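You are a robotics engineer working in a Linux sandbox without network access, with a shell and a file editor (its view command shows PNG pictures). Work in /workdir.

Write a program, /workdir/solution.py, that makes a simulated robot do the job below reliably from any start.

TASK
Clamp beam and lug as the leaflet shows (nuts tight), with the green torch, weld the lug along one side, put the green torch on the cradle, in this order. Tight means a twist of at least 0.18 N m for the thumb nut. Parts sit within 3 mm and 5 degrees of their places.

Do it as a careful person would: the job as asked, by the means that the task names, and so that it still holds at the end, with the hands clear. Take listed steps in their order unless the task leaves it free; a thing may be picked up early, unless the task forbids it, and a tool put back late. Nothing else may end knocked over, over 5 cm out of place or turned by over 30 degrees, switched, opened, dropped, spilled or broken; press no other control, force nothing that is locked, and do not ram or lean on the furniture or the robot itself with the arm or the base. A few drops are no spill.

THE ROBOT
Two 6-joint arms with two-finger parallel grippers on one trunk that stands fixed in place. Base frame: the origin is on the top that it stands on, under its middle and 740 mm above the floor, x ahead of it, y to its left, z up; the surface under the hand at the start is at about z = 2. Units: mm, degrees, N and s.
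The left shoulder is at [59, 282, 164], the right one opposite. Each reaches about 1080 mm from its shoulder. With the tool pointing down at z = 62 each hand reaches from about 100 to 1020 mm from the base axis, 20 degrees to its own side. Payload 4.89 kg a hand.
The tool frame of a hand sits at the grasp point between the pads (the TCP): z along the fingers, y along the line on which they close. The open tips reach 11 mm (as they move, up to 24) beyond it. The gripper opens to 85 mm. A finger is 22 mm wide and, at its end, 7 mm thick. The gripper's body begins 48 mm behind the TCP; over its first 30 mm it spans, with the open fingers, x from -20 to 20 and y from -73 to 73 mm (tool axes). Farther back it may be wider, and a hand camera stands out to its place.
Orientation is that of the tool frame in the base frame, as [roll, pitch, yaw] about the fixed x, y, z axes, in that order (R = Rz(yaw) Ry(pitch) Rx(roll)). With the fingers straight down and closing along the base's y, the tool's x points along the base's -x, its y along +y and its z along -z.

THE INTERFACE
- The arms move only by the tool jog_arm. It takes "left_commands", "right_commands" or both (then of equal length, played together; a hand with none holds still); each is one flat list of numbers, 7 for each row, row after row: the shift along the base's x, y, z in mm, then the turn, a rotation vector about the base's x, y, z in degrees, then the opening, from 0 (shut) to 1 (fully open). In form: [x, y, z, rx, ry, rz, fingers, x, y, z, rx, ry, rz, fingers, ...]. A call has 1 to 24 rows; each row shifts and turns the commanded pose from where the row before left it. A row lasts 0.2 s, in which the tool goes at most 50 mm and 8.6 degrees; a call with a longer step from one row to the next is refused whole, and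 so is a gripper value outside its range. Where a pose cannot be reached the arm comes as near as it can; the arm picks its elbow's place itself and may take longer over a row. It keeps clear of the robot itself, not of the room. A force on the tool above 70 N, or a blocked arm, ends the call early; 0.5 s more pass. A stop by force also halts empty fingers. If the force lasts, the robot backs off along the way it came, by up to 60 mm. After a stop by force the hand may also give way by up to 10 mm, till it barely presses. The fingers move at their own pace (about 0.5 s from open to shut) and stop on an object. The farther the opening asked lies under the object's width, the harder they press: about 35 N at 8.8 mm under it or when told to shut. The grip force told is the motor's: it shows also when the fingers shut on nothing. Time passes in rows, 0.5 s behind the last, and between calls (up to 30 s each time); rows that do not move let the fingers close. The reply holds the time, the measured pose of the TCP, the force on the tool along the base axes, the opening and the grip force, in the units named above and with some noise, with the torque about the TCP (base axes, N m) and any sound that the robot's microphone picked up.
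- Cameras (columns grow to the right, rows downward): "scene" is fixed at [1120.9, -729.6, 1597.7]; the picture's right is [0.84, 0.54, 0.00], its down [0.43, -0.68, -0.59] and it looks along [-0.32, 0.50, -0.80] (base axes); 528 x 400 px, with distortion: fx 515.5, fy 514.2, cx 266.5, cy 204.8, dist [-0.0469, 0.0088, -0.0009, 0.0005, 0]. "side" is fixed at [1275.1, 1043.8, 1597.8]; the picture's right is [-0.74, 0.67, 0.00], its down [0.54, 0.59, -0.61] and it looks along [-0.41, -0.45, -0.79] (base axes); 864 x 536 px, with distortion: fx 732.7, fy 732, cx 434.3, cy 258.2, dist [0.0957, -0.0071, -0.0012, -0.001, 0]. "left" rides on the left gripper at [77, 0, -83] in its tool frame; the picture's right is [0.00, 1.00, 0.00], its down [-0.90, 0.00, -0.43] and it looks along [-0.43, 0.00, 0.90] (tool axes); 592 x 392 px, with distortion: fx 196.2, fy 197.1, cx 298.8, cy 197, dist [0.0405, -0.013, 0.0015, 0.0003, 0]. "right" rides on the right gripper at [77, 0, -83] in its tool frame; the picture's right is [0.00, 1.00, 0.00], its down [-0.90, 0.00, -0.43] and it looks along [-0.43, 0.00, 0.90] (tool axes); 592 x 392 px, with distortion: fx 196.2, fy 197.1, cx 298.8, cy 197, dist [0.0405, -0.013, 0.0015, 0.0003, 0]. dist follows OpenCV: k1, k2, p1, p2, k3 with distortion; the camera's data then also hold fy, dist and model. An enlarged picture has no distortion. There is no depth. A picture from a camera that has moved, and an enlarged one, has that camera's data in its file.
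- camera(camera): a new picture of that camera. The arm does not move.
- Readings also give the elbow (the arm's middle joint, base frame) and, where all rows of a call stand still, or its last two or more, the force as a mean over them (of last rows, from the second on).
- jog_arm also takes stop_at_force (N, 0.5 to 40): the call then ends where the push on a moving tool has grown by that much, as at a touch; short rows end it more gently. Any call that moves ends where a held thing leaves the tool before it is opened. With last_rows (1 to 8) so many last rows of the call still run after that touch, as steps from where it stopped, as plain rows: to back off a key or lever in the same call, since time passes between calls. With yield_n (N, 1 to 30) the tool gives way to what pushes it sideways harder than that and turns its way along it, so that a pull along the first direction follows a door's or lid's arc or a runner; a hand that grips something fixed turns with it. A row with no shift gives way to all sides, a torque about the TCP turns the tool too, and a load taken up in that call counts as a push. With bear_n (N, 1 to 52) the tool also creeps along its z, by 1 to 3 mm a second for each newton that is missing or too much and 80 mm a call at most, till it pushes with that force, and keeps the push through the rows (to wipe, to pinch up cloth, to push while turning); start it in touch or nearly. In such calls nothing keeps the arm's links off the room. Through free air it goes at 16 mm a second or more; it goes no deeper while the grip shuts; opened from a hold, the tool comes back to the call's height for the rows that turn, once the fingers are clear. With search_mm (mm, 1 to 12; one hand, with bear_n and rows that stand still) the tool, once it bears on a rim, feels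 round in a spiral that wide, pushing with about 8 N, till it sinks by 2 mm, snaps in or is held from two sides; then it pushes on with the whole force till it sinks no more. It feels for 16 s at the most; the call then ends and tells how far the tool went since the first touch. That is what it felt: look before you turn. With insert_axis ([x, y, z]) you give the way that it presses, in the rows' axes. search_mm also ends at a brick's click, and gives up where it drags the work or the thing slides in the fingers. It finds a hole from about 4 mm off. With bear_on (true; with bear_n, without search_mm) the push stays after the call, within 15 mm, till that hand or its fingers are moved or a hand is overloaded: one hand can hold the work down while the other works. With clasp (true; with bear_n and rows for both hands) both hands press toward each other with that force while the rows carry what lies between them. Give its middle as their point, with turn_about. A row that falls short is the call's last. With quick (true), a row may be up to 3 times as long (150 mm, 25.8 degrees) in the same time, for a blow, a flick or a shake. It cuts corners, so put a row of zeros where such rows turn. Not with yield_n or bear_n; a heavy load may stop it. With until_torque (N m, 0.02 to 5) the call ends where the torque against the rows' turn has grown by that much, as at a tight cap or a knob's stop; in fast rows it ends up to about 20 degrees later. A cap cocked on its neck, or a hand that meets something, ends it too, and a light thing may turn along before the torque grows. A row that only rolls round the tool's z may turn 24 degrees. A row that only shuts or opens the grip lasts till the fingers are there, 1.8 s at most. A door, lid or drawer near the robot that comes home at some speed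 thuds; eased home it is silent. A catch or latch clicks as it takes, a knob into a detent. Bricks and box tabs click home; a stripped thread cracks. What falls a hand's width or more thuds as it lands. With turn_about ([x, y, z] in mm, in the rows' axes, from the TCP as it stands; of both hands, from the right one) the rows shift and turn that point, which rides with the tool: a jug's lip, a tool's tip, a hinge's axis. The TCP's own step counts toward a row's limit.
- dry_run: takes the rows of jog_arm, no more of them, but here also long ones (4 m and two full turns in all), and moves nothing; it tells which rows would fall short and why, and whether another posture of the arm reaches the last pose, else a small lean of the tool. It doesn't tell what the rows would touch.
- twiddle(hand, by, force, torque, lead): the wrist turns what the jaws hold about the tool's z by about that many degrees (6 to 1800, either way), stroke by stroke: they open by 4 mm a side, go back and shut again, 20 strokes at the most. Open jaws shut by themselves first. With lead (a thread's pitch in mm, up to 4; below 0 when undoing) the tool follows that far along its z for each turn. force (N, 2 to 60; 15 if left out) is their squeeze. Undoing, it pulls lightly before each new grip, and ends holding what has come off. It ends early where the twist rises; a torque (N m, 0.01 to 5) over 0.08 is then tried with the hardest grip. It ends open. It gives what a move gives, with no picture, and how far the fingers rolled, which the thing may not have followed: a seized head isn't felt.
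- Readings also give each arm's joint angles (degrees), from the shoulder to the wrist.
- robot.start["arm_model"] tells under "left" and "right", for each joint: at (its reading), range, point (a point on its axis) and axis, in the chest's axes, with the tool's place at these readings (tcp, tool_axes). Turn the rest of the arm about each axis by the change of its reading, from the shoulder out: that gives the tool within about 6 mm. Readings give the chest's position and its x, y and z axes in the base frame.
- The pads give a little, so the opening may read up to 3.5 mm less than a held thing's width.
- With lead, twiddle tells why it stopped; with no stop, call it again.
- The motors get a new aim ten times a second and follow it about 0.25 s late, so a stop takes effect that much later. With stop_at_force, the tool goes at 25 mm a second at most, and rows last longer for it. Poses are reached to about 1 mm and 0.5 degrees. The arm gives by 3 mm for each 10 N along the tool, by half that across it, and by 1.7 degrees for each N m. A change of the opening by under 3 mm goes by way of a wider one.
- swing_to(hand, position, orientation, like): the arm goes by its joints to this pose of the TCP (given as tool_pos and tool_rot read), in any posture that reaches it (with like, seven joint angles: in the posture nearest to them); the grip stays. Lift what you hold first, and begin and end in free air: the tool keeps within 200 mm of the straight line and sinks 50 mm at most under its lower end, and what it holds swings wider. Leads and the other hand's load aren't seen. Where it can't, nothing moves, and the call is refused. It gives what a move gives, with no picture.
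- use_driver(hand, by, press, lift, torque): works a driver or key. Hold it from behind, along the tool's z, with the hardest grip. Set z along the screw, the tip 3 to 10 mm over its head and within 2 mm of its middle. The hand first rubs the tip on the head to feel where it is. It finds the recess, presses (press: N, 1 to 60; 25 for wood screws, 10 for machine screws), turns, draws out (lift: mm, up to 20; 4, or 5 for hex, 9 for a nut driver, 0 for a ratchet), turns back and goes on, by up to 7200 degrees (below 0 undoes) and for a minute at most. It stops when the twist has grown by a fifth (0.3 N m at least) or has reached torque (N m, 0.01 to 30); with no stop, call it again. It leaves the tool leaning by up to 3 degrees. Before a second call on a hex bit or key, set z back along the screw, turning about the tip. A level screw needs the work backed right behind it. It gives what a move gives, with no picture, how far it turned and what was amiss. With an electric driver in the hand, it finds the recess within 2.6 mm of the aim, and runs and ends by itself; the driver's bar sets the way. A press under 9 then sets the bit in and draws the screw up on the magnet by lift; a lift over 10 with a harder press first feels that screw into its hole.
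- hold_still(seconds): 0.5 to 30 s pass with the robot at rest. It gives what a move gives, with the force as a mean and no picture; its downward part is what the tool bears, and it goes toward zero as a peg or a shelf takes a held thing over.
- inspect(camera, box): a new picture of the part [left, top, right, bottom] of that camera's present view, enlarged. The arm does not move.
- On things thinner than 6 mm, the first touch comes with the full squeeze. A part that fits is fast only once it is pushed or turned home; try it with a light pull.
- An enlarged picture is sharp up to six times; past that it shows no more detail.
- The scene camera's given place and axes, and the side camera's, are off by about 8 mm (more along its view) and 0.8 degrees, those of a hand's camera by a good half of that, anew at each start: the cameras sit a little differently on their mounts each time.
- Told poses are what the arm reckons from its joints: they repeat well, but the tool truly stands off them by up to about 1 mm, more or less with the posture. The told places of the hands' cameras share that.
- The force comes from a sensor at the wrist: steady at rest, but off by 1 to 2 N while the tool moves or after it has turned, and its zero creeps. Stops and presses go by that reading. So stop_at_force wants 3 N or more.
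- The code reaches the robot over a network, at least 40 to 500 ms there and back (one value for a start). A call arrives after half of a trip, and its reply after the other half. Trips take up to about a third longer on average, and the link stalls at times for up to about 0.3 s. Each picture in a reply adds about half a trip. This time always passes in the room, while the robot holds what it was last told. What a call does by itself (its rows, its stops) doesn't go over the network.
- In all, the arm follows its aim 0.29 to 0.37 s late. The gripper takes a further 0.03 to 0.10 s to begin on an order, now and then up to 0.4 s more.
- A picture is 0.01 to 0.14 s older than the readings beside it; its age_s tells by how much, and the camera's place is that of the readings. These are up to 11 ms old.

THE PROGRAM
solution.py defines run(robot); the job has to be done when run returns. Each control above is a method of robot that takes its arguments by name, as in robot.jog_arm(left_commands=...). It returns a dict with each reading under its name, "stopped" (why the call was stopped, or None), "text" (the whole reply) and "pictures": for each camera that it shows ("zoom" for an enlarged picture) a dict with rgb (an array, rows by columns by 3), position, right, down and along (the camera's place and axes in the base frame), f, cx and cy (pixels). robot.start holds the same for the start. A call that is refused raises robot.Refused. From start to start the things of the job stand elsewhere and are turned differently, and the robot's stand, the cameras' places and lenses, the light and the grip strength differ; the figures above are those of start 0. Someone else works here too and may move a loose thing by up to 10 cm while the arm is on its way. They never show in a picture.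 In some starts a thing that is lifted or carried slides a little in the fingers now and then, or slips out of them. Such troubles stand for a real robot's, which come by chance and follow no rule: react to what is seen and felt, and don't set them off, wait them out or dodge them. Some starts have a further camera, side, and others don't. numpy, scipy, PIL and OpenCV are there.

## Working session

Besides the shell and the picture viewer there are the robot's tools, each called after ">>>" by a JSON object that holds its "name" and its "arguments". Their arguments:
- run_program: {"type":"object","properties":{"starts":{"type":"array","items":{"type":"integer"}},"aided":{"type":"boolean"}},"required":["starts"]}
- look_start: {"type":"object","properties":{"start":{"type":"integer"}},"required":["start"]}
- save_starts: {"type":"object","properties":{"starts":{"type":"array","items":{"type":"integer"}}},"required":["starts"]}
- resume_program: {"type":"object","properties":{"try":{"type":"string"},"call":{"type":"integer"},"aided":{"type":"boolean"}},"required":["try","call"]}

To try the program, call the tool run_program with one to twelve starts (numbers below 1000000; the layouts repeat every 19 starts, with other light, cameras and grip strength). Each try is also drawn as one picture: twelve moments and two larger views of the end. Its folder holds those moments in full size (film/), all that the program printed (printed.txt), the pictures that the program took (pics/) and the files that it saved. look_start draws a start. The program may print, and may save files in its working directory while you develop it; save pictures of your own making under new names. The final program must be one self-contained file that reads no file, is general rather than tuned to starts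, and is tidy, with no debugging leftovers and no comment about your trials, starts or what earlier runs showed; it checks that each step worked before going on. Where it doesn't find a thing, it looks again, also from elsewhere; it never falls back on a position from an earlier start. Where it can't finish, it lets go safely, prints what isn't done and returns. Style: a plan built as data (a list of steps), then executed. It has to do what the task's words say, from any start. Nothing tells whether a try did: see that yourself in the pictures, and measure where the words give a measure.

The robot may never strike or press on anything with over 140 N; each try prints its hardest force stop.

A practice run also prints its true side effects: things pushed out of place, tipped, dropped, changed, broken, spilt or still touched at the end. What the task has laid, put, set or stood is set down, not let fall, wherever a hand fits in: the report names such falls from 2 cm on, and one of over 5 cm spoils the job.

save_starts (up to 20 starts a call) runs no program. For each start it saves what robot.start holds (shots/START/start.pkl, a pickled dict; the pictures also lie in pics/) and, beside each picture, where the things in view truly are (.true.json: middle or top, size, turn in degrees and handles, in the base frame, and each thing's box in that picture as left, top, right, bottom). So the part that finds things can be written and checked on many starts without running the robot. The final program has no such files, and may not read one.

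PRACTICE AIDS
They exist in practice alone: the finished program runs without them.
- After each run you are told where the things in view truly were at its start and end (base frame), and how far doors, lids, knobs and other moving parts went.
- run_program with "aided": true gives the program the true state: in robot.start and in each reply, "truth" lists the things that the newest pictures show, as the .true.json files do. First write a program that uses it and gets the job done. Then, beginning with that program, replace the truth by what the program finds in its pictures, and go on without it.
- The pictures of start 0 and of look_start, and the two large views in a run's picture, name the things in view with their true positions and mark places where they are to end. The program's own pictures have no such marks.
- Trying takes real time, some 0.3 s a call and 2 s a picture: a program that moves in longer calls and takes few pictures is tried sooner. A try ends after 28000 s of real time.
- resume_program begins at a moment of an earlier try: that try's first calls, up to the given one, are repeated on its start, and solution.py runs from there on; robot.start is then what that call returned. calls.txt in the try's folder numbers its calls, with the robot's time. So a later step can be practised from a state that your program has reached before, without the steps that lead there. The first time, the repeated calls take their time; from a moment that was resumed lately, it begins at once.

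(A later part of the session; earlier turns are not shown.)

```bash
cd /workdir && cat src/c_vision.py src/d_search.py
```

```text
# ---------------------------------------------------------------- fitting solids to pictures

FREE = (30, 30, 30, 30, 30, 30)
STANDING = (30, 30, 0.01, 0.01, 0.01, 30)


def edge_field(tone):
    """A picture's edges as complex numbers with twice the direction across them, rows being the real axis."""
    doubled = np.sum((cv2.Sobel(tone, -1, 0, 1) + 1j * cv2.Sobel(tone, -1, 1, 0)) ** 2, axis=2) / 64
    return doubled / (np.abs(doubled) + 25)


class View:
    """A picture without distortion. The pose's axes are the picture's right, down and along."""

    def __init__(self, camera, picture, robot_balls):
        self.camera = camera
        self.rgb = np.ascontiguousarray(picture["rgb"])
        self.size = np.array(self.rgb.shape[1::-1])
        self.focal = picture["f"]
        self.centre = np.array([picture["cx"], picture["cy"]])
        axes = np.array([picture["right"], picture["down"], picture["along"]]).T
        self.pose = self.told = pose(picture["position"], Rotation.from_matrix(axes).as_matrix())
        self.tone = cv2.GaussianBlur(np.sqrt(self.rgb.astype(np.float32) + 12) * 16, (0, 0), 0.8)
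        self.grain = max(0.3, float(np.median(np.linalg.norm(self.tone[:, 2:] - self.tone[:, :-2], axis=2))) / 2)
        self.robot_balls = robot_balls
        self.robot_depth = None

    def mounted(self, mount):
        """Corrects the told pose, and notes for every fourth pixel how far away the robot is in the way."""
        self.pose = self.told @ mount
        columns, rows = np.meshgrid(*[np.arange(1.5, size + 2, 4) for size in self.size])
        rays = self.rays(np.dstack([columns, rows]))
        self.robot_depth = np.full(rows.shape, np.inf)
        for ball in self.robot_balls:
            to = ball[:3] - self.pose[:3, 3]
            if np.linalg.norm(to) > ball[3] + 20:
                ahead = rays @ to
                hit = (ahead > 0) & (to @ to - ahead ** 2 < (ball[3] + 1.5) ** 2)
                self.robot_depth[hit] = np.minimum(self.robot_depth[hit], ahead[hit])
        return self

    def project(self, points):
        local = apply(inverse(self.pose), points)
        depth = np.maximum(local[..., 2], 1e-3)
        return self.centre + self.focal * local[..., :2] / depth[..., None], depth

    def contains(self, pixels, border=2):
        return np.all((pixels >= border) & (pixels <= self.size - 1 - border), axis=-1)

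    def rays(self, pixels):
        flat = (pixels - self.centre) / self.focal
        return unit(flat @ self.pose[:3, :2].T + self.pose[:3, 2])

    def shows(self, points, things=()):
        """Which of the points are in the picture, and behind neither the robot nor one of the things."""
        eye = self.pose[:3, 3]
        pixels, _ = self.project(points)
        seen = self.contains(pixels, 3)
        cells = (pixels[seen] / 4).astype(int)
        seen[seen] = self.robot_depth[cells[:, 1], cells[:, 0]] > np.linalg.norm(points[seen] - eye, axis=1)
        rays = unit(points - eye)
        for thing in things:
            to = thing.middle - eye
            near = seen & (to @ to - (rays @ to) ** 2 < thing.solid.radius ** 2)
            if near.any():
                back = inverse(thing.pose)
                seen[near] = ~thing.solid.hides(apply(back, eye), apply(back, points[near] - 2 * rays[near]), 0.7)
        return seen

    def visible_edges(self, thing, others=()):
        """Indices of the edge samples of a thing that show in the picture."""
        solid = thing.solid
        eye = apply(inverse(thing.pose), self.pose[:3, 3])
        sight = unit(eye - solid.points)
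        a, b = np.sum(sight * solid.face_a, axis=1), np.sum(sight * solid.face_b, axis=1)
        facing = np.where(solid.rounded, a * b <= 0, np.maximum(a, b) > 0.05)
        index = np.flatnonzero(facing)
        index = index[self.shows(apply(thing.pose, solid.points[index]), [t for t in others if t is not thing])]
        return index[~solid.hides(eye, solid.points[index])]

    def line_up(self, thing, reach):
        """Turns the view till a thing's edges lie best on those in the picture, up to reach mm away."""
        index = self.visible_edges(thing)
        points = apply(thing.pose, thing.solid.points[index])
        pixels = self.project(points)[0]
        tangents = unit(self.project(points + thing.solid.tangents[index] @ thing.pose[:3, :3].T)[0] - pixels)
        middle, depth = self.project(thing.middle)
        span = int(min(reach * self.focal / depth, 150))
        edges = np.pad(ndimage.gaussian_filter(edge_field(self.tone), 1.5), span)
        score = np.zeros((2 * span + 1, 2 * span + 1))
        for (column, row), tangent in zip(pixels.round().astype(int), tangents @ [1j, 1]):
            score -= (edges[row:row + 2 * span + 1, column:column + 2 * span + 1] / tangent ** 2).real
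        if len(index) > 100:
            shift = np.array(np.unravel_index(score.argmax(), score.shape))[::-1] - span
            turn = spin(np.degrees(np.cross(self.rays(middle + shift), self.rays(middle))))
            self.pose = pose(self.pose[:3, 3], turn @ self.pose[:3, :3])

    def match_edges(self, thing, index, reach):
        """Looks up to reach mm across each edge sample for the edge in the picture.

        Gives the samples' places, the directions in which they must move, by how many mm,
        how clear each edge is (0 to 1), and the size of a pixel there.
        """
        points = apply(thing.pose, thing.solid.points[index])
        tangents = thing.solid.tangents[index] @ thing.pose[:3, :3].T
        pixels, depth = self.project(points)
        ways = np.cross(points - self.pose[:3, 3], tangents)
        ways /= np.maximum(np.linalg.norm(ways @ self.pose[:3, :2], axis=1, keepdims=True), 1e-9)
        across = ways @ self.pose[:3, :2]
        along = across[:, ::-1] * [1, -1]
        pixel_size = depth / self.focal
        span = np.clip(reach / pixel_size, 2, 40)
        steps = np.arange(-int(span.max()) - 2, int(span.max()) + 3)
        lines = (pixels[:, None] + steps[:, None] * across[:, None]).astype(np.float32)
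        strips = [cv2.remap(self.tone, lines + np.float32(side * along[:, None]), None, cv2.INTER_LINEAR,
                            borderMode=cv2.BORDER_REPLICATE) for side in (-1.5, 0, 1.5)]
        profile = sum(strips) / 3
        step = np.linalg.norm(profile[:, 2:] - profile[:, :-2], axis=2) / 2
        skew = np.linalg.norm(strips[2] - strips[0], axis=2)[:, 2:-2] / 3
        left, here, right = step[:, :-2], step[:, 1:-1], step[:, 2:]
        strength = np.maximum(here - 1.5 * skew - 0.8 * self.grain, 0) * ((here >= left) & (here > right))
        clarity = strength / (strength + 2.0)
        offsets = steps[2:-2] / span[:, None]
        best = np.argmax(clarity * np.maximum(1 - 0.6 * offsets ** 2, 0), axis=1)
        pick = np.arange(len(best)), best
        peak = (left[pick] - right[pick]) / np.minimum(2 * (left[pick] + right[pick] - 2 * here[pick]), -1e-6)
        misses = (steps[2:-2][best] + np.clip(peak, -0.5, 0.5)) * pixel_size
        return points, ways, misses, clarity[pick], pixel_size


def nudged(frame, twist):
    return frame @ pose(twist[:3], spin(twist[3:]))


def twist_between(a, b):
    step = inverse(a) @ b
    return np.append(step[:3, 3], spin_of(step[:3, :3]))


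def leverage(frame, points, ways):
    """How far points move along ways for each mm and degree that the frame moves in its own axes."""
    local = ways @ frame[:3, :3]
    return np.hstack([local, np.radians(np.cross(apply(inverse(frame), points), local))])


def fit(views, loose, fixed=(), others=(), reaches=(6, 4, 2.5, 1.5, 1, 1), view_play=None, mount_plays=None):
    """Moves things, and cameras if they have play, till the things' edges lie on those in the pictures.

    loose maps each thing that may move to its play: three lengths and three angles in its own axes.
    fixed things serve as landmarks, others only hide. mount_plays gives each camera a play that its views
    share; they are then first lined up on the first thing. Gives the correction of each such mount.
    """
    mounts = {camera: Thing(camera, None, np.eye(4)) for camera in mount_plays or ()}
    movers = {**loose, **{mount: mount_plays[camera] for camera, mount in mounts.items()}}
    if view_play is not None:
        movers.update({view: view_play for view in views})
    column = {mover: slice(6 * k, 6 * k + 6) for k, mover in enumerate(movers)}
    expected = {mover: mover.pose for mover in movers}
    stiffness = 1 / np.concatenate([np.asarray(play, float) for play in movers.values()]) ** 2
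    shown = [*loose, *fixed]
    blockers = list(dict.fromkeys([*shown, *others]))
    remounted = [view for view in views if view.camera in mounts]
    for view in remounted:
        view.line_up(shown[0], 5 * mount_plays[view.camera][2])
    for reach in reaches:
        rows, misses, weights, scales = [], [], [], []
        for view, thing in itertools.product(views, shown):
            index = view.visible_edges(thing, blockers)
            if len(index) < 4:
                continue
            points, ways, miss, clarity, pixel_size = view.match_edges(thing, index, reach)
            row = np.zeros((len(index), len(stiffness)))
            for mover, sign in ((thing, 1), (view, -1), (mounts.get(view.camera), -1)):
                if mover in column:
                    row[:, column[mover]] = sign * leverage((thing if sign > 0 else view).pose, points, ways)
            rows.append(row)
            misses.append(miss)
            weights.append(clarity ** 2 / (0.3 ** 2 + pixel_size ** 2))
            scales.append(np.maximum(0.3 * reach, 0.7 * pixel_size))
        if not rows:
            break
        rows, misses, weights, scales = map(np.concatenate, (rows, misses, weights, scales))
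        strain = np.concatenate([twist_between(expected[mover], mover.pose) for mover in movers])
        step = np.zeros(len(stiffness))
        for slack in (3, 2, 1.4, 1, 1):
            trust = weights / (1 + ((misses - rows @ step) / (slack * scales)) ** 2) ** 2
            step = np.linalg.solve((rows.T * trust) @ rows + np.diag(stiffness),
                                   rows.T @ (trust * misses) - stiffness * strain)
        for mover in movers:
            mover.pose = nudged(mover.pose, step[column[mover]])
        for view in remounted:
            shared = step[column[mounts[view.camera]]]
            view.pose, expected[view] = nudged(view.pose, shared), nudged(expected[view], shared)
    return {camera: mount.pose for camera, mount in mounts.items()}


def support(views, thing, others=(), tolerance=0.8):
    """The share of a thing's visible edges that the pictures bear out, and how many samples show."""
    borne, count = 0.0, 0
    for view in views:
        index = view.visible_edges(thing, others)
        if len(index):
            _, _, miss, clarity, pixel_size = view.match_edges(thing, index, tolerance)
            borne += np.sum(np.minimum(2 * clarity, 1) * (np.abs(miss) < np.maximum(tolerance, 1.1 * pixel_size)))
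            count += len(index)
    return borne / (count + 10), count


# ---------------------------------------------------------------- finding things whose place is not known

BENCH = np.array([[60.0, -520.0], [860.0, 900.0]])
COLOURS = {"blue": (196, 232, 0.38), "yellow": (40, 62, 0.55), "brass": (30, 62, 0.45), "green": (110, 165, 0.3),
           "red": (345, 20, 0.5)}


def colour_mask(view, colour):
    low, high, saturation = COLOURS[colour]
    smooth = cv2.GaussianBlur(view.rgb, (0, 0), 0.7).astype(np.float32)
    hue, depth, value = cv2.split(cv2.cvtColor(smooth, cv2.COLOR_RGB2HSV))
    return ((hue - low) % 360 < (high - low) % 360) & (depth > saturation) & (depth * value > 16)


def sample(view, image, points):
    pixels = np.clip(view.project(points)[0].round(), 0, view.size - 1).astype(int)
    return image[pixels[..., 1], pixels[..., 0]]


def colour_share(views, points, colour, others=()):
    """The share of the points, as far as they show, that have the colour."""
    hits = np.concatenate([sample(v, colour_mask(v, colour), points[v.shows(points, others)]) for v in views])
    return hits.sum() / max(len(hits), 1)


def grid(low, high, cell):
    axes = [np.arange(a, b + cell / 2, cell) for a, b in zip(low, high)]
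    return np.stack(np.meshgrid(*axes, indexing="ij"), axis=-1)


def level_edges(views, height, cell, colour):
    """The edges, or the borders of a colour, that the pictures show on a level plane."""
    places = grid([*BENCH[0], height], [*BENCH[1], height], cell)[:, :, 0]
    total, count = 0, 0
    for view in views:
        seen = view.shows(places.reshape(-1, 3)).reshape(places.shape[:2])
        tone = np.dstack([30 * colour_mask(view, colour)] * 3).astype(np.float32) if colour else view.tone
        plan = cv2.remap(tone, view.project(places)[0].astype(np.float32), None, cv2.INTER_LINEAR)
        total = total + ndimage.binary_erosion(seen) * edge_field(plan)
        count = count + seen
    return ndimage.gaussian_filter(total / (count + 0.25 * len(views)), 0.7)


def standing_guesses(views, solid, levels, period, colour=None, rest=np.eye(4), count=6):
    """The likeliest poses of a solid at rest on the bench, judged by its level edges at these heights."""
    cell = 2.5 if solid.radius < 140 else 4
    points, ways = apply(rest, solid.points), solid.tangents @ rest[:3, :3].T
    layers = []
    for height in levels:
        edges = level_edges(views, height, cell, colour)
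        shape = [fft.next_fast_len(n + 40) for n in edges.shape]
        level = (np.abs(points[:, 2] - height) < 0.5) & (np.abs(ways[:, 2]) < 0.01)
        layers.append((fft.fft2(np.complex64(edges), shape), points[level, :2] @ [1, 1j], ways[level, :2] @ [1, 1j]))
    best, best_turn = np.full(edges.shape, -np.inf), np.zeros(edges.shape)
    for turn in np.arange(0, np.radians(period), 1.6 * cell / solid.radius):
        product = 0
        for spectrum, places, tangents in layers:
            template = np.zeros(shape, np.complex64)
            cells = np.round(places * np.exp(1j * turn) / cell)
            np.add.at(template, (cells.real.astype(int), cells.imag.astype(int)), -(tangents * np.exp(1j * turn)) ** 2)
            product = product + spectrum * np.conj(fft.fft2(template))
        score = fft.ifft2(product).real[:best.shape[0], :best.shape[1]]
        best_turn[score > best] = turn
        best = np.maximum(best, score)
    peaks = np.argwhere(best == ndimage.maximum_filter(best, 9))
    peaks = peaks[np.argsort(-best[tuple(peaks.T)])[:count]]
    return [pose([*(BENCH[0] + cell * peak), 0], spin(np.degrees(best_turn[tuple(peak)]) * Z)) @ rest for peak in peaks]


def colour_blobs(views, colour, others, cell=6):
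    """Lumps of space over the bench that have the colour in most pictures, as lists of points, largest first."""
    places = grid([*BENCH[0], 3], [*BENCH[1], 165], cell)
    masks = [colour_mask(view, colour) for view in views]
    votes = sum(sample(view, np.pad(mask[1:-1, 1:-1], 1), places).astype(int) for view, mask in zip(views, masks))
    solid = votes >= 2
    points = places[solid]
    seen = np.array([view.shows(points, others) for view in views])
    hits = np.sum(seen & [sample(view, mask, points) for view, mask in zip(views, masks)], axis=0)
    solid[solid] = (hits >= max(2, 0.3 * len(views))) & (hits >= 0.74 * seen.sum(0))
    labels, count = ndimage.label(ndimage.binary_dilation(solid))
    blobs = [places[solid & (labels == k + 1)] for k in range(count)]
    return sorted(blobs, key=len, reverse=True)


def stray_table(views, colour, places, others):
    """How far each place of a grid lies outside the colour's outlines or inside other things, with its slope."""
    points = places.reshape(-1, 3)
    squares, looks = 0, 0
    for view in views:
        distance = cv2.distanceTransform(np.uint8(~colour_mask(view, colour)), cv2.DIST_L2, 3)
        away = sample(view, np.minimum(distance, 999), points) * view.project(points)[1] / view.focal
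        seen = view.shows(points)
        close = seen & (away > 0) & (away < 25)
        seen[close] = view.shows(points[close], others)
        squares, looks = squares + seen * np.minimum(away, 50) ** 2, looks + seen
    stray = np.sqrt(squares / np.maximum(looks, 1)) - room_around(np.pad(points, ((0, 0), (0, 1))), others, 0)
    stray = ndimage.gaussian_filter(stray.reshape(places.shape[:3]), 0.6)
    return np.stack([stray, *np.gradient(stray, points[1, 2] - points[0, 2])], axis=-1)


def tumbled_guesses(views, solid, colour, blob, others, count=100, cell=3):
    """The likeliest poses, however turned, of a painted solid within a blob of its colour."""
    rng = np.random.default_rng(len(blob))
    low = blob.min(0) - 25
    table = stray_table(views, colour, grid(low, blob.max(0) + 25, cell), others)
    probes = np.vstack([piece for piece in solid.pieces if len(piece) <= 16]) - solid.middle
    on_a_face = spin(rng.uniform(0, 360, (1200, 1)) * Z) @ np.tile(Rotation.create_group("O").as_matrix(), (50, 1, 1))
    turns = np.vstack([on_a_face, Rotation.from_quat(rng.normal(size=(1500, 4))).as_matrix()])
    middles = blob[rng.integers(len(blob), size=len(turns))]
    for slack in np.geomspace(20, 3, 22):
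        arms = probes @ turns.transpose(0, 2, 1)
        cells = np.clip(((middles[:, None] + arms - low) / cell).round().astype(int), 0, np.array(table.shape[:3]) - 1)
        found = table[cells[..., 0], cells[..., 1], cells[..., 2]]
        misses, slopes = found[..., :1], found[..., 1:]
        rows = np.concatenate([slopes, np.radians(np.cross(arms, slopes))], axis=2)
        trusted = (rows / (1 + (misses / slack) ** 2)).transpose(0, 2, 1)
        steps = -np.linalg.solve(trusted @ rows + 0.15 * np.eye(6), trusted @ misses)[..., 0]
        middles, turns = middles + steps[:, :3], spin(steps[:, 3:]) @ turns
    costs = np.minimum(misses[..., 0], 6).mean(1) - 0.5 * (np.abs(turns[:, 2]).max(1) > 0.97)

    guesses = []
    left = np.argsort(costs)
    while len(left) and len(guesses) < 3 * count:
        k = left[0]
        frame = pose(middles[k] - turns[k] @ solid.middle, turns[k])
        filled = np.mean(solid.distance(apply(inverse(frame), blob)) < 4)
        guesses.append((costs[k] - 6 * filled, frame))
        alike = (np.linalg.norm(middles[left] - middles[k], axis=1) < 8) & (np.sum(turns[left] * turns[k], (1, 2)) > 2.95)
        left = left[~alike]
    return [frame for _, frame in sorted(guesses, key=lambda guess: guess[0])[:count]]


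def best_fit(views, thing, guesses, play, others, enough=1.0):
    """Fits the thing from one guess after another. Gives the best support and the pose that has it."""
    best = 0, thing.pose
    for guess in guesses:
        candidate = thing.at(guess)
        fit(views, {candidate: play}, others=others, reaches=(8, 6, 4, 2.5))
        if support(views, candidate, others, 2)[0] > 0.3:
            fit(views, {candidate: play}, others=others, reaches=(4, 2.5, 1.5, 1.5))
        score = support(views, candidate, others, 1.2)[0]
        known = any(np.linalg.norm(other.middle - candidate.middle) < 12 for other in others if other.solid is thing.solid)
        if score > best[0] and not known:
            best = score, candidate.pose
        if best[0] >= enough:
            break
    return best
```

```bash
cd /workdir && cat src/e_arm.py src/f_rig.py
```

```text
# ---------------------------------------------------------------- the arms

FULL_OPENING = 85
UPPER_ARM, FOREARM, WRIST, HAND = 425, 392, 100, 242
SHOULDER_ASIDE, ELBOW_ASIDE, WRIST_ASIDE = 138, 7, 134
REST_JOINTS = np.array([2, -34, 101, 77, 90, 2.0])
POINTING_DOWN = np.diag([-1.0, 1, -1])


def tip_reach(opening):
    """How far the finger tips stand out beyond the TCP."""
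    return np.sqrt(57.15 ** 2 - (opening / 2 - 4.9) ** 2) - 32


def hand_balls(opening):
    """Balls (x, y, z, radius) in the tool frame that make up the hand; the last three are its camera."""
    pad, tip = opening / 2, tip_reach(opening)
    finger = [(x, pad + 3.7, tip - back, 3.7) for x in (-7.3, 0, 7.3) for back in (3.7, 11, 19, 27, 34)]
    finger += [(x, pad + y, tip - 1, 1) for x in (-10, 10) for y in (1, 6)]
    for x in (-5, 5):
        finger += [(x, pad + 8, tip - 27, 7), (x, pad + 11, tip - 39, 9), (x, pad + 21, tip - 50, 11),
                   (x, pad / 2 + 40, tip / 2 - 61, 11), (x, 50 + pad / 5, -66 - pad / 2, 12),
                   (2 * x, pad / 2 + 11, tip / 2 - 61, 10)]
    finger = np.array(finger)
    body = [(0, 12, -100, 38), (0, -12, -100, 38), (0, 0, -135, 42), (0, 0, -175, 42),
            (55, 0, -120, 22), (83, 9, -96, 28), (83, -9, -96, 28)]
    return np.vstack([finger, finger * [1, -1, 1, 1], body])


def chain(start, end, radius, count):
    shares = np.linspace(0, 1, count)[:, None]
    centres = start[:, None] + shares * (end - start)[:, None]
    return np.concatenate([centres, np.full((*centres.shape[:2], 1), radius)], axis=2)


def ball_gaps(a, b):
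    """The narrowest gap between two sets of balls, for each posture."""
    between = np.linalg.norm(a[..., :, None, :3] - b[..., None, :, :3], axis=-1)
    return (between - a[..., :, None, 3] - b[..., None, :, 3]).min((-2, -1))


class Arm:
    """One arm's geometry and newest readings. The left arm is worked out as a mirrored right arm."""

    SHOULDER_BALLS, LINK_BALLS = 5, 35

    def __init__(self, side, start):
        model = start["arm_model"][side]
        self.side = side
        self.base = np.add(start["chest position"], model["point"][0])
        self.mirror = np.array([1, 1 if side == "right" else -1, 1])
        limits = np.delete(model["range"], 2, axis=0)
        self.low = np.maximum(limits[:, 0] + 4, [-55, -50, 22, 15, 28, -180])
        self.high = np.minimum(limits[:, 1] - 4, [75, 80, 148, 190, 152, 180])
        self.held = self.grip = self.held_width = self.held_from = None
        self.way_out = []
        self.read(start)
        self.aim = self.pose
        self.asked_opening = min(self.opening, FULL_OPENING)

    def read(self, reply):
        def reading(name):
            return np.array(reply[f"{self.side}_{name}"], float)

        self.pose = pose(reading("tool_pos"), Rotation.from_euler("xyz", reading("tool_rot"), degrees=True).as_matrix())
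        self.force, self.torque = reading("contact_force"), reading("wrist_torque")
        self.opening, self.squeeze = float(reading("opening")), float(reading("grasp_force"))
        self.joints = self.joints_for(self.pose)[0]

    def joints_for(self, frames):
        """Joint angles, elbow up, for tool poses; NaN where out of reach."""
        frames = np.reshape(frames, (-1, 4, 4))
        tool_x, tool_z = frames[:, :3, 0] * self.mirror, frames[:, :3, 2] * self.mirror
        wrist = (frames[:, :3, 3] - self.base) * self.mirror - HAND * tool_z
        with np.errstate(invalid="ignore"):
            swing = np.arctan2(wrist[:, 1], wrist[:, 0]) - np.arcsin(WRIST_ASIDE / np.hypot(*wrist[:, :2].T))
            ahead = np.outer(np.cos(swing), X) + np.outer(np.sin(swing), Y)
            lean = np.arccos(np.clip(np.sum(tool_z * np.cross(Z, ahead), axis=1), -1, 1))
            pitch = np.arctan2(-np.sum(tool_z * ahead, axis=1), -tool_z[:, 2])
            out, up = np.sum(wrist * ahead, axis=1) - WRIST * np.cos(pitch), wrist[:, 2] + WRIST * np.sin(pitch)
            elbow = np.arccos((out ** 2 + up ** 2 - UPPER_ARM ** 2 - FOREARM ** 2) / (2 * UPPER_ARM * FOREARM))
        lift = np.arctan2(out, up) - np.arctan2(FOREARM * np.sin(elbow), UPPER_ARM + FOREARM * np.cos(elbow))
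        back = np.outer(np.sin(pitch), Z) - np.cos(pitch)[:, None] * ahead
        roll = np.arctan2(np.sum(tool_x * np.cross(tool_z, back), axis=1), np.sum(tool_x * back, axis=1))
        return np.degrees(np.column_stack([swing, lift, elbow, lift + elbow - pitch, lean, roll]))

    def allows(self, joints):
        return np.all((joints >= self.low) & (joints <= self.high), axis=-1)

    def posture(self, joints):
        """Tool poses and the balls of the links, from the shoulder out, for rows of joint angles."""
        swing, lift, elbow, bend, lean, roll = np.radians(np.reshape(joints, (-1, 6))).T[..., None]
        ahead = np.cos(swing) * X + np.sin(swing) * Y
        aside = np.cross(Z, ahead)
        upper = UPPER_ARM * (np.sin(lift) * ahead + np.cos(lift) * Z)
        fore = upper + FOREARM * (np.sin(lift + elbow) * ahead + np.cos(lift + elbow) * Z)
        pitch = lift + elbow - bend
        back = np.sin(pitch) * Z - np.cos(pitch) * ahead
        wrist = fore + WRIST_ASIDE * aside - WRIST * back
        tool_z = np.cos(lean) * aside - np.sin(lean) * (np.sin(pitch) * ahead + np.cos(pitch) * Z)
        tool_x = np.cos(roll) * back + np.sin(roll) * np.cross(tool_z, back)
        balls = np.concatenate([chain(100 * aside, 160 * aside, 61, 2),
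                                chain(SHOULDER_ASIDE * aside, upper + SHOULDER_ASIDE * aside, 52, 12),
                                chain(upper + 20 * aside, upper + 140 * aside, 60, 3),
                                chain(upper + ELBOW_ASIDE * aside, fore + ELBOW_ASIDE * aside, 42, 10),
                                chain(fore - 15 * aside, fore + 90 * aside, 45, 3),
                                chain(wrist + 115 * back, wrist + 40 * back, 45, 3),
                                chain(wrist - 18 * tool_z, wrist + 25 * tool_z, 45, 2)], axis=1)
        balls[..., :3] = balls[..., :3] * self.mirror + self.base
        frames = np.tile(np.eye(4), (len(balls), 1, 1))
        frames[:, :3, 3] = (wrist + HAND * tool_z) * self.mirror + self.base
        frames[:, :3, 0], frames[:, :3, 2] = tool_x * self.mirror, tool_z * self.mirror
        frames[:, :3, 1] = np.cross(frames[:, :3, 2], frames[:, :3, 0])
        return frames, balls

    def balls(self, joints=None, opening=None, held=None):
        """The links, the hand and a held thing (posed in the tool frame) as balls, for each row of joint angles."""
        frames, links = self.posture(self.joints if joints is None else joints)
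        hand = hand_balls(self.opening if opening is None else opening)
        if held is not None:
            points = apply(held.pose, held.solid.points[::max(1, len(held.solid.points) // 150)])
            hand = np.vstack([hand, np.pad(points, ((0, 0), (0, 1)))])
        placed = np.tile(hand, (len(frames), 1, 1))
        placed[..., :3] = hand[:, :3] @ frames[:, :3, :3].transpose(0, 2, 1) + frames[:, None, :3, 3]
        return np.concatenate([links, placed], axis=1)


# ---------------------------------------------------------------- the robot, and what it knows of the bench

ROW_SHIFT, ROW_TURN, ROW_SECONDS, ROWS_IN_CALL = 45, 7.5, 0.2, 24
TRAVEL_ROOM = 22


def calls_along(frames, pace):
    """Cuts a way into calls that start and end gently. Each is a list of shifts and turns."""
    lengths = [max(gap(a, b) / np.array([ROW_SHIFT, ROW_TURN])) / pace + 1e-9 for a, b in zip(frames, frames[1:])]
    marks = np.cumsum([0, *lengths])
    calls = int(np.ceil(marks[-1] / (ROWS_IN_CALL - 2)))
    count = int(np.ceil(marks[-1] / calls)) + 2
    speeds = np.tile([min(k + 1, count - k, 3) for k in range(count)], calls)
    places = np.interp(np.cumsum([0, *speeds]) / speeds.sum() * marks[-1], marks, np.arange(len(marks)))
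    before = np.minimum(places.astype(int), len(frames) - 2)
    stops = [blend(frames[k], frames[k + 1], place - k) for k, place in zip(before, places)]
    rows = [[*(b[:3, 3] - a[:3, 3]), *spin_of(b[:3, :3] @ a[:3, :3].T)] for a, b in zip(stops, stops[1:])]
    return [rows[k:k + count] for k in range(0, len(rows), count)]


def filled_in(postures):
    """The postures with others in between, a finger's width apart."""
    legs = [np.linspace(a, b, int(np.max(np.abs(b - a) / [1, 1, 1.5, 3, 3, 6])) + 2)[1:]
            for a, b in zip(postures, postures[1:])]
    return np.vstack([postures[0], *legs])


class Rig:
    """Moves the arms round the known things, and takes pictures."""

    def __init__(self, robot):
        self.robot = robot
        self.arms = {side: Arm(side, robot.start) for side in ("left", "right")}
        self.finders = {camera: View(camera, picture, []) for camera, picture in robot.start["pictures"].items()}
        self.eyes = {side: inverse(arm.pose) @ self.finders[side].told for side, arm in self.arms.items()}
        self.mounts = {camera: np.eye(4) for camera in self.finders}
        self.things = []
        self.fitted = []
        self.lost = []
        self.homes = {}

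    def other(self, arm):
        return self.arms["left" if arm.side == "right" else "right"]

    def all_but(self, *things):
        return [thing for thing in self.things if thing not in things]

    def one(self, name):
        return next(thing for thing in self.things if thing.name == name)

    def call(self, control, **arguments):
        reply = getattr(self.robot, control)(**arguments)
        for arm in self.arms.values():
            arm.read(reply)
            if arm.held:
                arm.held.pose = arm.pose @ arm.grip
        return reply

    # ------------------------------------------------------------ pictures

    def robot_balls(self):
        return np.vstack([arm.balls()[0] for arm in self.arms.values()])

    def finder(self, camera):
        """The camera's whole field as it stands now, without a new picture."""
        view = self.finders[camera]
        if camera in self.arms:
            view.told = self.arms[camera].pose @ self.eyes[camera]
        view.robot_balls = self.robot_balls()
        return view.mounted(self.mounts[camera])

    def look(self, camera, point=None, radius=0):
        """A picture of what lies within the radius of a point, or else of the field beside the fingers."""
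        finder = self.finder(camera)
        middle, half = finder.size * [0.5, 0.34], finder.size * 0.34
        if point is not None:
            around = finder.project(point + radius * np.vstack([finder.pose[:3, 1], -finder.pose[:3, 1]]))[0]
            half = finder.size / 2 * np.clip(np.ptp(around[:, 1]) / finder.size[1], 1 / 6, 1)
            middle = np.clip(around.mean(0), half, finder.size - half)
        reply = self.robot.inspect(camera=camera, box=np.append(middle - half, middle + half).round(1).tolist())
        return View(camera, reply["pictures"]["zoom"], finder.robot_balls).mounted(self.mounts[camera])

    def views_of(self, thing, margin=20):
        """Close pictures of a thing from each camera that has it in sight."""
        others = self.all_but(thing)
        points = apply(thing.pose, thing.solid.points)
        return [self.look(camera, thing.middle, thing.solid.radius + margin) for camera in self.finders
                if self.finder(camera).shows(points, others).mean() > 0.3]

    # ------------------------------------------------------------ room

    def room(self, arm, joints, opening=None, held=None, things=None, other_joints=None):
        """The least room round an arm's links, round its hand and round a held thing, for each posture."""
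        balls, others = arm.balls(joints, opening, held), self.other(arm).balls(other_joints)
        hand_end = Arm.LINK_BALLS + len(hand_balls(0))
        room = room_around(balls, things or self.all_but(arm.held))
        outermost = np.flatnonzero((others[0, :, 3] > 10) | (others[0, :, 3] < 2))
        to_other = ball_gaps(balls[:, [*outermost, *range(hand_end, balls.shape[1], 12)]], others[:, outermost])
        to_itself = ball_gaps(balls[:, hand_end - 3:hand_end], balls[:, :Arm.LINK_BALLS - 5])
        links = np.min([room[:, Arm.SHOULDER_BALLS:Arm.LINK_BALLS].min(1), to_other - 20, to_itself + 10], axis=0)
        return np.array([links, room[:, Arm.LINK_BALLS:hand_end].min(1), room[:, hand_end:].min(1, initial=40)])

    def way_to(self, arm, goal):
        """Postures that lead from where the arm stands to the goal posture, clear of everything known."""
        held = arm.held.at(arm.grip) if arm.held else None
        start = arm.joints
        needed = np.minimum(self.room(arm, [start, goal], held=held) - 1, TRAVEL_ROOM)
        ends = arm.posture([start, goal])[0]
        top = ends[:, 2, 3].max()
        rng = np.random.default_rng(0)
        detours = [np.empty((0, 6))]
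        for height in top + np.array([0, 40, 80, 130, 200, 280]):
            raised = arm.joints_for([shifted(end, (height - end[2, 3]) * Z) for end in ends])
            detours += [raised[:1], raised[1:], raised]
        for spread in np.repeat([8, 16, 28], 15):
            shares = np.sort(rng.uniform(size=(2, 1)), axis=0)
            middles = start + shares * (goal - start)
            middles[:, 1:5] += rng.uniform(0, 0.7) * (REST_JOINTS - middles)[:, 1:5]
            detours.append(middles + spread * rng.normal(size=6) * [0.5, 0.5, 0.5, 1, 1, 0])
        for detour in detours:
            if arm.allows(detour).all() and np.all(detour[:, 0] >= min(start[0], goal[0], 0) - 0.5):
                way = filled_in([start, *detour, goal])
                rising = 0.7 * np.arange(len(way))
                least = np.minimum(np.minimum(needed[:, :1] + rising, needed[:, 1:] + rising[::-1]), TRAVEL_ROOM)
                if all(np.all(self.room(arm, way[::n], held=held) >= least[:, ::n]) for n in (7, 1)):
                    return way
        raise Trouble(f"no clear way for the {arm.side} arm")

    # ------------------------------------------------------------ moves

    def jog(self, rows, **options):
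        """Plays shifts and turns, given for each arm that is to move, and keeps track of the commanded poses."""
        commands = {f"{arm.side}_commands": [round(float(value), 4) for row in own
                                             for value in (*row, arm.asked_opening / FULL_OPENING)]
                    for arm, own in rows.items()}
        reply = self.call("jog_arm", **commands, **options)
        for arm, own in rows.items():
            for row in own:
                arm.aim = pose(arm.aim[:3, 3] + row[:3], spin(row[3:]) @ arm.aim[:3, :3])
            astray = reply["stopped"] or max(gap(arm.aim, arm.pose)) > 4
            arm.aim = blend(arm.aim, arm.pose, 1 if astray else 0.15)
        return reply

    def follow(self, arm, frames, pace=1.0, **options):
        """Moves the tool through the poses. Tells why it was stopped, if it was."""
        for rows in calls_along([arm.aim, *frames], pace):
            stopped = self.jog({arm: rows}, **options)["stopped"]
            self.check_hold(arm)
            if stopped:
                return stopped
        return None

    def check_hold(self, arm):
        if arm.held and arm.opening < arm.held_width - 3:
            name, arm.held = arm.held.name, None
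            raise Trouble(f"the {name} slipped out of the fingers")

    def move(self, arm, goal, pace=0.5):
        """Goes straight to a pose, with nothing expected in the way."""
        stopped = self.follow(arm, [goal], pace)
        if stopped or gap(arm.pose, goal)[0] > 6:
            raise Trouble(f"the {arm.side} arm did not arrive ({stopped})")

    def feel_to(self, arm, goal, force, speed):
        """Creeps to a pose, in mm a second, or till the tool meets something. Gives how far short it stopped."""
        way = unit(goal[:3, 3] - arm.pose[:3, 3])
        self.follow(arm, [goal], speed * ROW_SECONDS / ROW_SHIFT, stop_at_force=force)
        return (goal[:3, 3] - arm.pose[:3, 3]) @ way

    def set_fingers(self, arm, opening):
        arm.asked_opening = min(opening, FULL_OPENING)
        self.jog({arm: np.zeros((1, 6))})

    def travel(self, arm, goal):
        """Goes through free air to a posture."""
        if not arm.allows(goal):
            raise Trouble(f"a place is out of the {arm.side} arm's reach")
        frames = arm.posture(self.way_to(arm, goal))[0]
        stopped = self.follow(arm, frames[1:], 0.7 if arm.held else 1.0)
        if stopped or gap(arm.pose, frames[-1])[0] > 8:
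            raise Trouble(f"the {arm.side} arm did not arrive ({stopped})")

    def park(self, arm):
        if np.abs(arm.joints - REST_JOINTS).max() > 3:
            self.travel(arm, REST_JOINTS)
```

```bash
cd /workdir && cat src/g_survey.py src/h_grasps.py
```

```text
# ---------------------------------------------------------------- looking the bench over

SURE, PLAUSIBLE = 0.58, 0.45
HAND_MOUNT_PLAY = np.array([5, 5, 6, 0.6, 0.6, 0.6])
FIXED_MOUNT_PLAY = np.array([8, 8, 18, 0.9, 0.9, 0.9])
VIEW_PLAY = (0.3, 0.3, 0.3, 0.04, 0.04, 0.04)
PARTS = ("beam", "shoe", "shoe", "strap", "strap", "nut", "nut", "lug", "torch")


def station(position, yaw, lean=(0, 0, 0)):
    return pose(position, spin(lean) @ spin(yaw * Z) @ POINTING_DOWN)


STATIONS = {"left": [station((540, 380, 290), -90, (18, 0, 0)), station((530, 320, 290), 80, (18, 0, 0)),
                     station((590, 270, 290), 160, (0, 8, 0))],
            "right": [station((540, -150, 300), -90), station((550, -130, 300), 90, (-5, 0, 0)),
                      station((500, 130, 290), 90, (20, 0, 0)), station((590, 70, 290), 150, (12, 8, 0))]}


def by_edges(levels, period, colour=None, rest=np.eye(4)):
    return lambda rig, views, thing: standing_guesses(views, thing.solid, levels, period, colour, rest)


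def by_paint(colour):
    def guesses(rig, views, thing):
        others = rig.all_but(thing, *rig.lost)
        blobs = [blob for blob in colour_blobs(views, colour, others)[:3] if len(blob) > 100]
        for blob in blobs:
            yield from tumbled_guesses(views, thing.solid, colour, blob, others)
    return guesses


def by_host(host, offset):
    return lambda rig, views, thing: [rig.one(host).pose @ turn_by(yaw) @ offset for yaw in (0, 180)]


def turn_by(yaw):
    return pose(rotation=spin(yaw * Z))


def on_its_side(height):
    return pose(height * Z, spin(90 * X))


SEARCHES = {
    "leaflet": (LEAFLET, [by_edges([0, 265], 360)]),
    "card": (CARD, [by_edges([0, 169], 360)]),
    "welder": (WELDER, [by_edges([16, 278], 180, "red")]),
    "board": (BOARD, [by_edges([14, 28], 360)]),
    "holder": (HOLDER, [by_edges([8, 26], 180)]),
    "cradle": (CRADLE, [by_edges([4], 180)]),
    "beam": (BEAM, [by_edges([floor + 80], 180, rest=pose(floor * Z)) for floor in (0, PLATE_TOP)]
             + [by_edges([floor + 46], 180, rest=on_its_side(floor + 23)) for floor in (0, PLATE_TOP)]),
    "shoe": (SHOE, [by_paint("blue")]),
    "strap": (STRAP, [by_paint("yellow")]),
    "nut": (NUT, [by_edges([floor + NUT_HEIGHT], 1, "brass", pose(floor * Z)) for floor in (0, PLATE_TOP, 14)]),
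    "lug": (LUG, [by_host("holder", LUG_IN_HOLDER)]
            + [by_edges([floor + 6], 360, rest=on_its_side(floor + 3)) for floor in (0, PLATE_TOP)]),
    "torch": (TORCH, [by_host("cradle", TORCH_IN_CRADLE), by_paint("green")]),
}


def find(rig, views, thing):
    """Searches the pictures for a thing, and notes it among the known things if it is there."""
    guesses = (guess for search in SEARCHES[thing.name][1] for guess in search(rig, views, thing))
    if thing.pose is not None:
        guesses = itertools.chain([thing.pose], guesses)
    play = FREE if thing.name in PARTS and thing.name != "nut" else STANDING
    score, found = best_fit(views, thing, guesses, play, rig.all_but(thing, *rig.lost), SURE)
    if score > PLAUSIBLE:
        thing.pose = found
        rig.things = [*rig.all_but(thing), thing]
        rig.lost = [other for other in rig.lost if other is not thing]
    return score > PLAUSIBLE


def bench_views(rig):
    """The bench, half by half, from the fixed cameras."""
    return [rig.look(camera, np.array([450, y, 70]), 350)
            for camera in rig.finders if camera not in rig.arms for y in (-90, 380)]


def tour(rig, offset=(0, 0, 0)):
    """Pictures of the bench from all cameras, those on the hands at several stations."""
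    for side in ("right", "left"):
        rig.arms[side].asked_opening = FULL_OPENING
        rig.park(rig.arms[side])
    views = [rig.look("left"), rig.look("right"), *bench_views(rig)]
    for side, stations in STATIONS.items():
        arm = rig.arms[side]
        for frame in stations:
            rig.travel(arm, arm.joints_for(shifted(frame, offset * arm.mirror))[0])
            views.append(rig.look(side))
        rig.park(arm)
    return views


def find_all(rig, views, things):
    """Finds the things, if need be with further pictures from elsewhere."""
    for offset in (None, (0, 0, 0), (40, 40, 30), (-50, 10, 20)):
        if offset and things:
            views = views[-8:] + tour(rig, offset)
        things = [thing for thing in things if not find(rig, views, thing)]
    if things:
        raise Trouble(f"the {things[0].name} is nowhere to be seen")


def calibrate(rig, views, landmarks, share):
    """Works out how the cameras sit on their mounts, from things that stand level on the bench."""
    plays = {camera: share * (HAND_MOUNT_PLAY if camera in rig.arms else FIXED_MOUNT_PLAY) for camera in rig.mounts}
    corrections = fit(views, dict.fromkeys(landmarks, STANDING), others=rig.things, reaches=(6, 5, 4, 3, 2, 1.5, 1, 1),
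                      view_play=VIEW_PLAY, mount_plays=plays)
    rig.mounts = {camera: mount @ corrections[camera] for camera, mount in rig.mounts.items()}
    for view in views:
        view.mounted(rig.mounts[view.camera])


def survey(rig):
    """Finds the plate, tunes the cameras on it, and then finds everything else."""
    rig.things = []
    views = tour(rig)
    plate = Thing("plate", PLATE, standing_guesses(views[:1], PLATE, [PLATE_TOP], 180)[0])
    calibrate(rig, views, [plate], 1)
    holes_apart = [plate.pose @ pose([x, y, 0]) for x in range(-100, 101, 50) for y in (-50, 0, 50)]
    plate.pose = max(holes_apart, key=lambda frame: support(views, plate.at(frame))[0])
    if support(views, plate)[0] < SURE:
        rig.mounts = dict.fromkeys(rig.mounts, np.eye(4))
        raise Trouble("the plate is nowhere to be seen")
    rig.things.append(plate)
    for name in ("leaflet", "card", "board"):
        find(rig, views, Thing(name, SEARCHES[name][0], None))
    calibrate(rig, views, [thing for thing in rig.things if thing.name in ("plate", "board")], 0.3)
    find(rig, views, Thing("welder", WELDER, None))
    find_all(rig, views, [Thing(name, SEARCHES[name][0], None) for name in ("holder", "cradle")])
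    find_all(rig, views, [Thing(name, SEARCHES[name][0], None) for name in PARTS])
    rig.homes = {thing.name: thing.pose for thing in rig.things}


# ---------------------------------------------------------------- choosing arm, grasp and place

APPROACH = pose(-70 * Z)
DETOUR_COST = 4


@dataclass
class Grasp:
    """The tool's pose in the thing's frame. Only a precise grasp is good for fitting the thing into its seat."""
    pose: np.ndarray
    width: float
    cost: float
    precise: bool


def grasps_at(point, closing, width, depth, leans, cost=0.0, precise=True, pointing=-Z):
    """Grasps with the tips so deep past a point, leaning about the closing line, with the camera on either side."""
    grasps = []
    for lean, side in itertools.product(leans, (closing, -closing)):
        along = spin(lean * closing) @ pointing
        axes = np.column_stack([np.cross(side, along), side, along])
        grasps.append(Grasp(pose(point + (depth - tip_reach(width)) * along, axes), width, cost, precise))
    return grasps


def beside_plate(rest, yaws):
    return [pose([x, y, 0]) @ turn_by(yaw) @ rest for x in (-170, -85, 0, 85, 170) for y in (-170, 170) for yaw in yaws]


def on_plate(rest, places, yaws):
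    return [pose([x, y, PLATE_TOP]) @ turn_by(yaw) @ rest for x, y in places for yaw in yaws]


@dataclass
class Kind:
    """How a part is handled.

    Its seat and its stops for a change of grip are poses in the plate's frame. The stops come in tiers,
    each one change of grip farther from the seat. lead_in is how far it goes down into its seat.
    """
    grasps: list
    seat: np.ndarray
    lead_in: float
    stops: list = field(default_factory=list)
    turns: tuple = (0,)


BEAM_TOP = PLATE_TOP + POST_TOP
KINDS = {
    "shoe": Kind(grasps_at((-18, 0, 66), Y, 30, 16, (0, 15, -15, 30, -30))
                 + grasps_at((-13, 0, 62), Y, 30, 14, (35, 45, 55), 0.1)
                 + grasps_at((-18, 0, 62), Y, 30, 14, (-45, -60), 0.1)
                 + grasps_at((-18.4, 0, 68), X, 34.8, 16, (0, 20, -20), 0.3)
                 + grasps_at((-18.4, 0, 66), X, 34.8, 8, (35, -35, 45, -45, 55, -55), 0.5)
                 + grasps_at((-13, 0, 52), Y, 30, 12, (70, 90, 105), 0.2, False)
                 + grasps_at((-13, 0, 72), Y, 30, 12, (70, 90, 110), 0.6, False)
                 + grasps_at((12, 0, 16), Y, 68, 10, (70, 90, 110, 125, 140), 0.5, False)
                 + grasps_at((14, 0, 5), Z, 10, 8, (0, 18, -18), 0.6, False, -X)
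                 + grasps_at((19, 29, 15), Z, 30, 4, (20, 35), 1, False, -X)
                 + grasps_at((19, -29, 15), Z, 30, 4, (-20, -35), 1, False, -X)
                 + grasps_at((-18.4, 0, 55), X, 34.8, 8, (70, -70, 90, -90), 0.6, False),
                 pose([-100, 0, PLATE_TOP]), PIN_LENGTH,
                 [on_plate(np.eye(4), [(-150, 0), (0, 0), (150, 0)], (0, 180))
                  + on_plate(np.eye(4), [(-125, -25), (125, 25)], (90, -90))
                  + on_plate(pose([47, 0, 35.8], spin(-90 * Y)), [(-100, 0), (100, 0)], range(0, 360, 45)),
                  on_plate(pose([0, 15, 34], spin(90 * X)), [(-100, 0), (100, 0)], range(0, 360, 45))
                  + on_plate(pose([0, -15, 34], spin(-90 * X)), [(-100, 0), (100, 0)], range(0, 360, 45))]),
    "beam": Kind(grasps_at((0, 0, 77), Y, 46, 25, (0, 15, -15, 30, -30)), pose((PLATE_TOP + SHOE_FLOOR) * Z), 80),
    "strap": Kind(grasps_at((0, 0, 3), Y, 41, 9, (0,)) + grasps_at((0, 0, 3), Y, 41, 7, (10, -10), 0.1)
                  + grasps_at((0, 0, 3), Y, 41, 5, (25, -25), 0.8)
                  + grasps_at((72, 0, 38), Y, 22, 14, (0, 20, -20, 40, -40), 0.5, False)
                  + grasps_at((79.5, -7, 41), X, 37, 7, (35, 50, 60, 130), 1, False)
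                  + grasps_at((79.5, 7, 41), X, 37, 7, (-35, -50, -60, -130), 1, False)
                  + grasps_at((36, 0, 4), Z, 8, 6, (90, -90), 0.5, False, X)
                  + grasps_at((0, 0, 0), Y, 41, 9, (180, 150, -150, 120, -120, 60, -60), 2, False),
                  pose([STUD_X - 100, 0, BEAM_TOP]), STUD_TOP - POST_TOP,
                  [beside_plate(pose([-41, 0, 12.2], spin(9.6 * Y)), (0, 90, 180, 270)),
                   beside_plate(pose([-41, 0, 20.5], spin(5 * Y) @ spin(95 * X)), (0, 90, 180, 270))
                   + beside_plate(pose([-41, 0, 20.5], spin(5 * Y) @ spin(-95 * X)), (0, 90, 180, 270))]),
    "nut": Kind(grasps_at((0, 0, 10.5), Y, 29, 6, (0,))[:1] + grasps_at((0, 0, 12), Y, 29, 3, (15, 25, 35, 45), 0.5, False),
                pose([STUD_X - 100, 0, PLATE_TOP + STUD_TOP]), 0,
                [beside_plate(np.eye(4), (0,))], tuple(range(0, 360, 20))),
    "lug": Kind(grasps_at((0, 0, 68), Y, 6, 16, (0, 15, -15, 30, -30, 42, -42))
                + grasps_at((0, 0, 42), X, 64, -9, (45, -45), 1, False), pose(BEAM_TOP * Z), FORK_TOP),
    "torch": Kind(grasps_at((-88, 0, 0), Y, 30.2, 14, (-29,))[1:], None, 20),
}


@dataclass
class Stance:
    """A hand at a thing, wherever the thing is or is to go."""
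    cost: float
    place: np.ndarray = None
    opening: float = 0
    lift: np.ndarray = None


@dataclass
class Transfer:
    arm: Arm
    thing: Thing
    grasp: Grasp
    take: Stance
    leave: Stance
    final: bool
    cost: float


def crowding(room, least, ample):
    """A cost that grows from nothing where there is ample room to no end where there is too little."""
    return np.inf if room < least else 3 * (max(ample - room, 0) / (ample - least)) ** 2


def shoulder_push(rig, arm, joints):
    """How far the shoulder would shove a sign in these postures."""
    return -room_around(arm.posture(joints)[1][:, :Arm.SHOULDER_BALLS], rig.things, 0).min()


def way_cost(rig, arm, thing, frames, opening, held=None):
    """What it costs to take the hand, open so far or with the thing in it, through these poses."""
    joints = arm.joints_for(frames)
    if not arm.allows(joints).all():
        return np.inf
    links, hand, load = rig.room(arm, joints, opening, held, rig.all_but(thing), REST_JOINTS)
    return (crowding(links.min(), 2, 22) + crowding(hand.min(), 1, 7) + crowding(load[1:].min(), -3, 2)
            + 0.3 * (joints[0, 5] / 170) ** 2 + shoulder_push(rig, arm, joints) / 30)


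def best_stance(rig, arm, thing, place, grasp):
    kind = KINDS[thing.name]
    held = thing.at(inverse(grasp.pose))
    best = Stance(np.inf)
    for frame in (place @ turn_by(yaw) for yaw in kind.turns):
        tool = frame @ grasp.pose
        lean = angle_between(tool[:3, 2], -Z)
        if lean > 62:
            continue
        way_in = [tool, blend(tool, tool @ APPROACH, 0.3), tool @ APPROACH]
        openings = np.minimum(grasp.width + np.array([18, 10]), FULL_OPENING)
        going_in = [way_cost(rig, arm, thing, way_in, opening) + 0.3 * k for k, opening in enumerate(openings)]
        if min(going_in) >= best.cost:
            continue
        lifts = [(kind.lead_in + 40) * Z]
        if lean > 10 and not kind.lead_in:
            lifts.append(10 * Z - 50 * unit(tool[:3, 2] * [1, 1, 0]))
        going_out = [way_cost(rig, arm, thing, [shifted(tool, share * lift) for share in (0, 0.4, 0.7, 1)],
                              grasp.width, held) for lift in lifts]
        cost = (lean / 45) ** 2 + max(min(going_in), min(going_out))
        if cost < best.cost:
            best = Stance(cost, frame, openings[np.argmin(going_in)], lifts[np.argmin(going_out)])
    return best


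def free_seats(rig, name):
    seats = [rig.one("plate").pose @ turn_by(yaw) @ KINDS[name].seat for yaw in (0, 180)]
    return [seat for seat in seats
            if not any(thing.name == name and gap(thing.pose, seat)[0] < 30 for thing in rig.fitted)]


def free_stops(rig, thing):
    """Tier by tier, the stops where nothing else is in the way."""
    if thing.name == "lug":
        yield by_host("holder", LUG_IN_HOLDER)(rig, [], thing)
    plate = rig.one("plate")
    for tier in KINDS[thing.name].stops:
        yield [stop for stop in (plate.pose @ stop for stop in tier)
               if min(other.solid.distance(apply(inverse(other.pose) @ stop, thing.solid.points)).min()
                      for other in rig.all_but(thing, plate)) > 10]


def choose_transfer(rig, name):
    """The best way to bring a loose part of this name to a seat, or else to a stop on the way there."""
    stances = {}

    def stance(arm, thing, place, grasp):
        key = arm.side, id(thing), place.tobytes(), id(grasp)
        if key not in stances:
            stances[key] = best_stance(rig, arm, thing, place, grasp)
        return stances[key]

    def transfers(thing, origin, goals):
        """Each goal is a pose and the cost of going on from there."""
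        for arm, grasp in itertools.product(rig.arms.values(), KINDS[name].grasps):
            for goal, later in goals:
                if (grasp.precise or later) and stance(arm, thing, origin, grasp).cost < np.inf:
                    take, leave = stance(arm, thing, origin, grasp), stance(arm, thing, goal, grasp)
                    yield Transfer(arm, thing, grasp, take, leave, not later, grasp.cost + take.cost + leave.cost + later)

    def least(options):
        return min([option.cost for option in options], default=np.inf)

    loose = [thing for thing in rig.things if thing.name == name and thing not in rig.fitted]
    seats = [(seat, 0) for seat in free_seats(rig, name)]
    options = [option for thing in loose for option in transfers(thing, thing.pose, seats)]
    for thing in loose:
        goals = seats
        for tier, stops in enumerate(free_stops(rig, thing), 1):
            if least(options) > tier * DETOUR_COST + 1.5:
                stops = [(stop, DETOUR_COST + least(transfers(thing, stop, goals))) for stop in stops]
                stops = sorted((stop for stop in stops if stop[1] < np.inf), key=lambda stop: stop[1])
                options += transfers(thing, thing.pose, stops)
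                goals = goals + stops[:12]
    if least(options) == np.inf:
        raise Trouble(f"no hand can take the {name} as it lies")
    return min(options, key=lambda option: option.cost)
```

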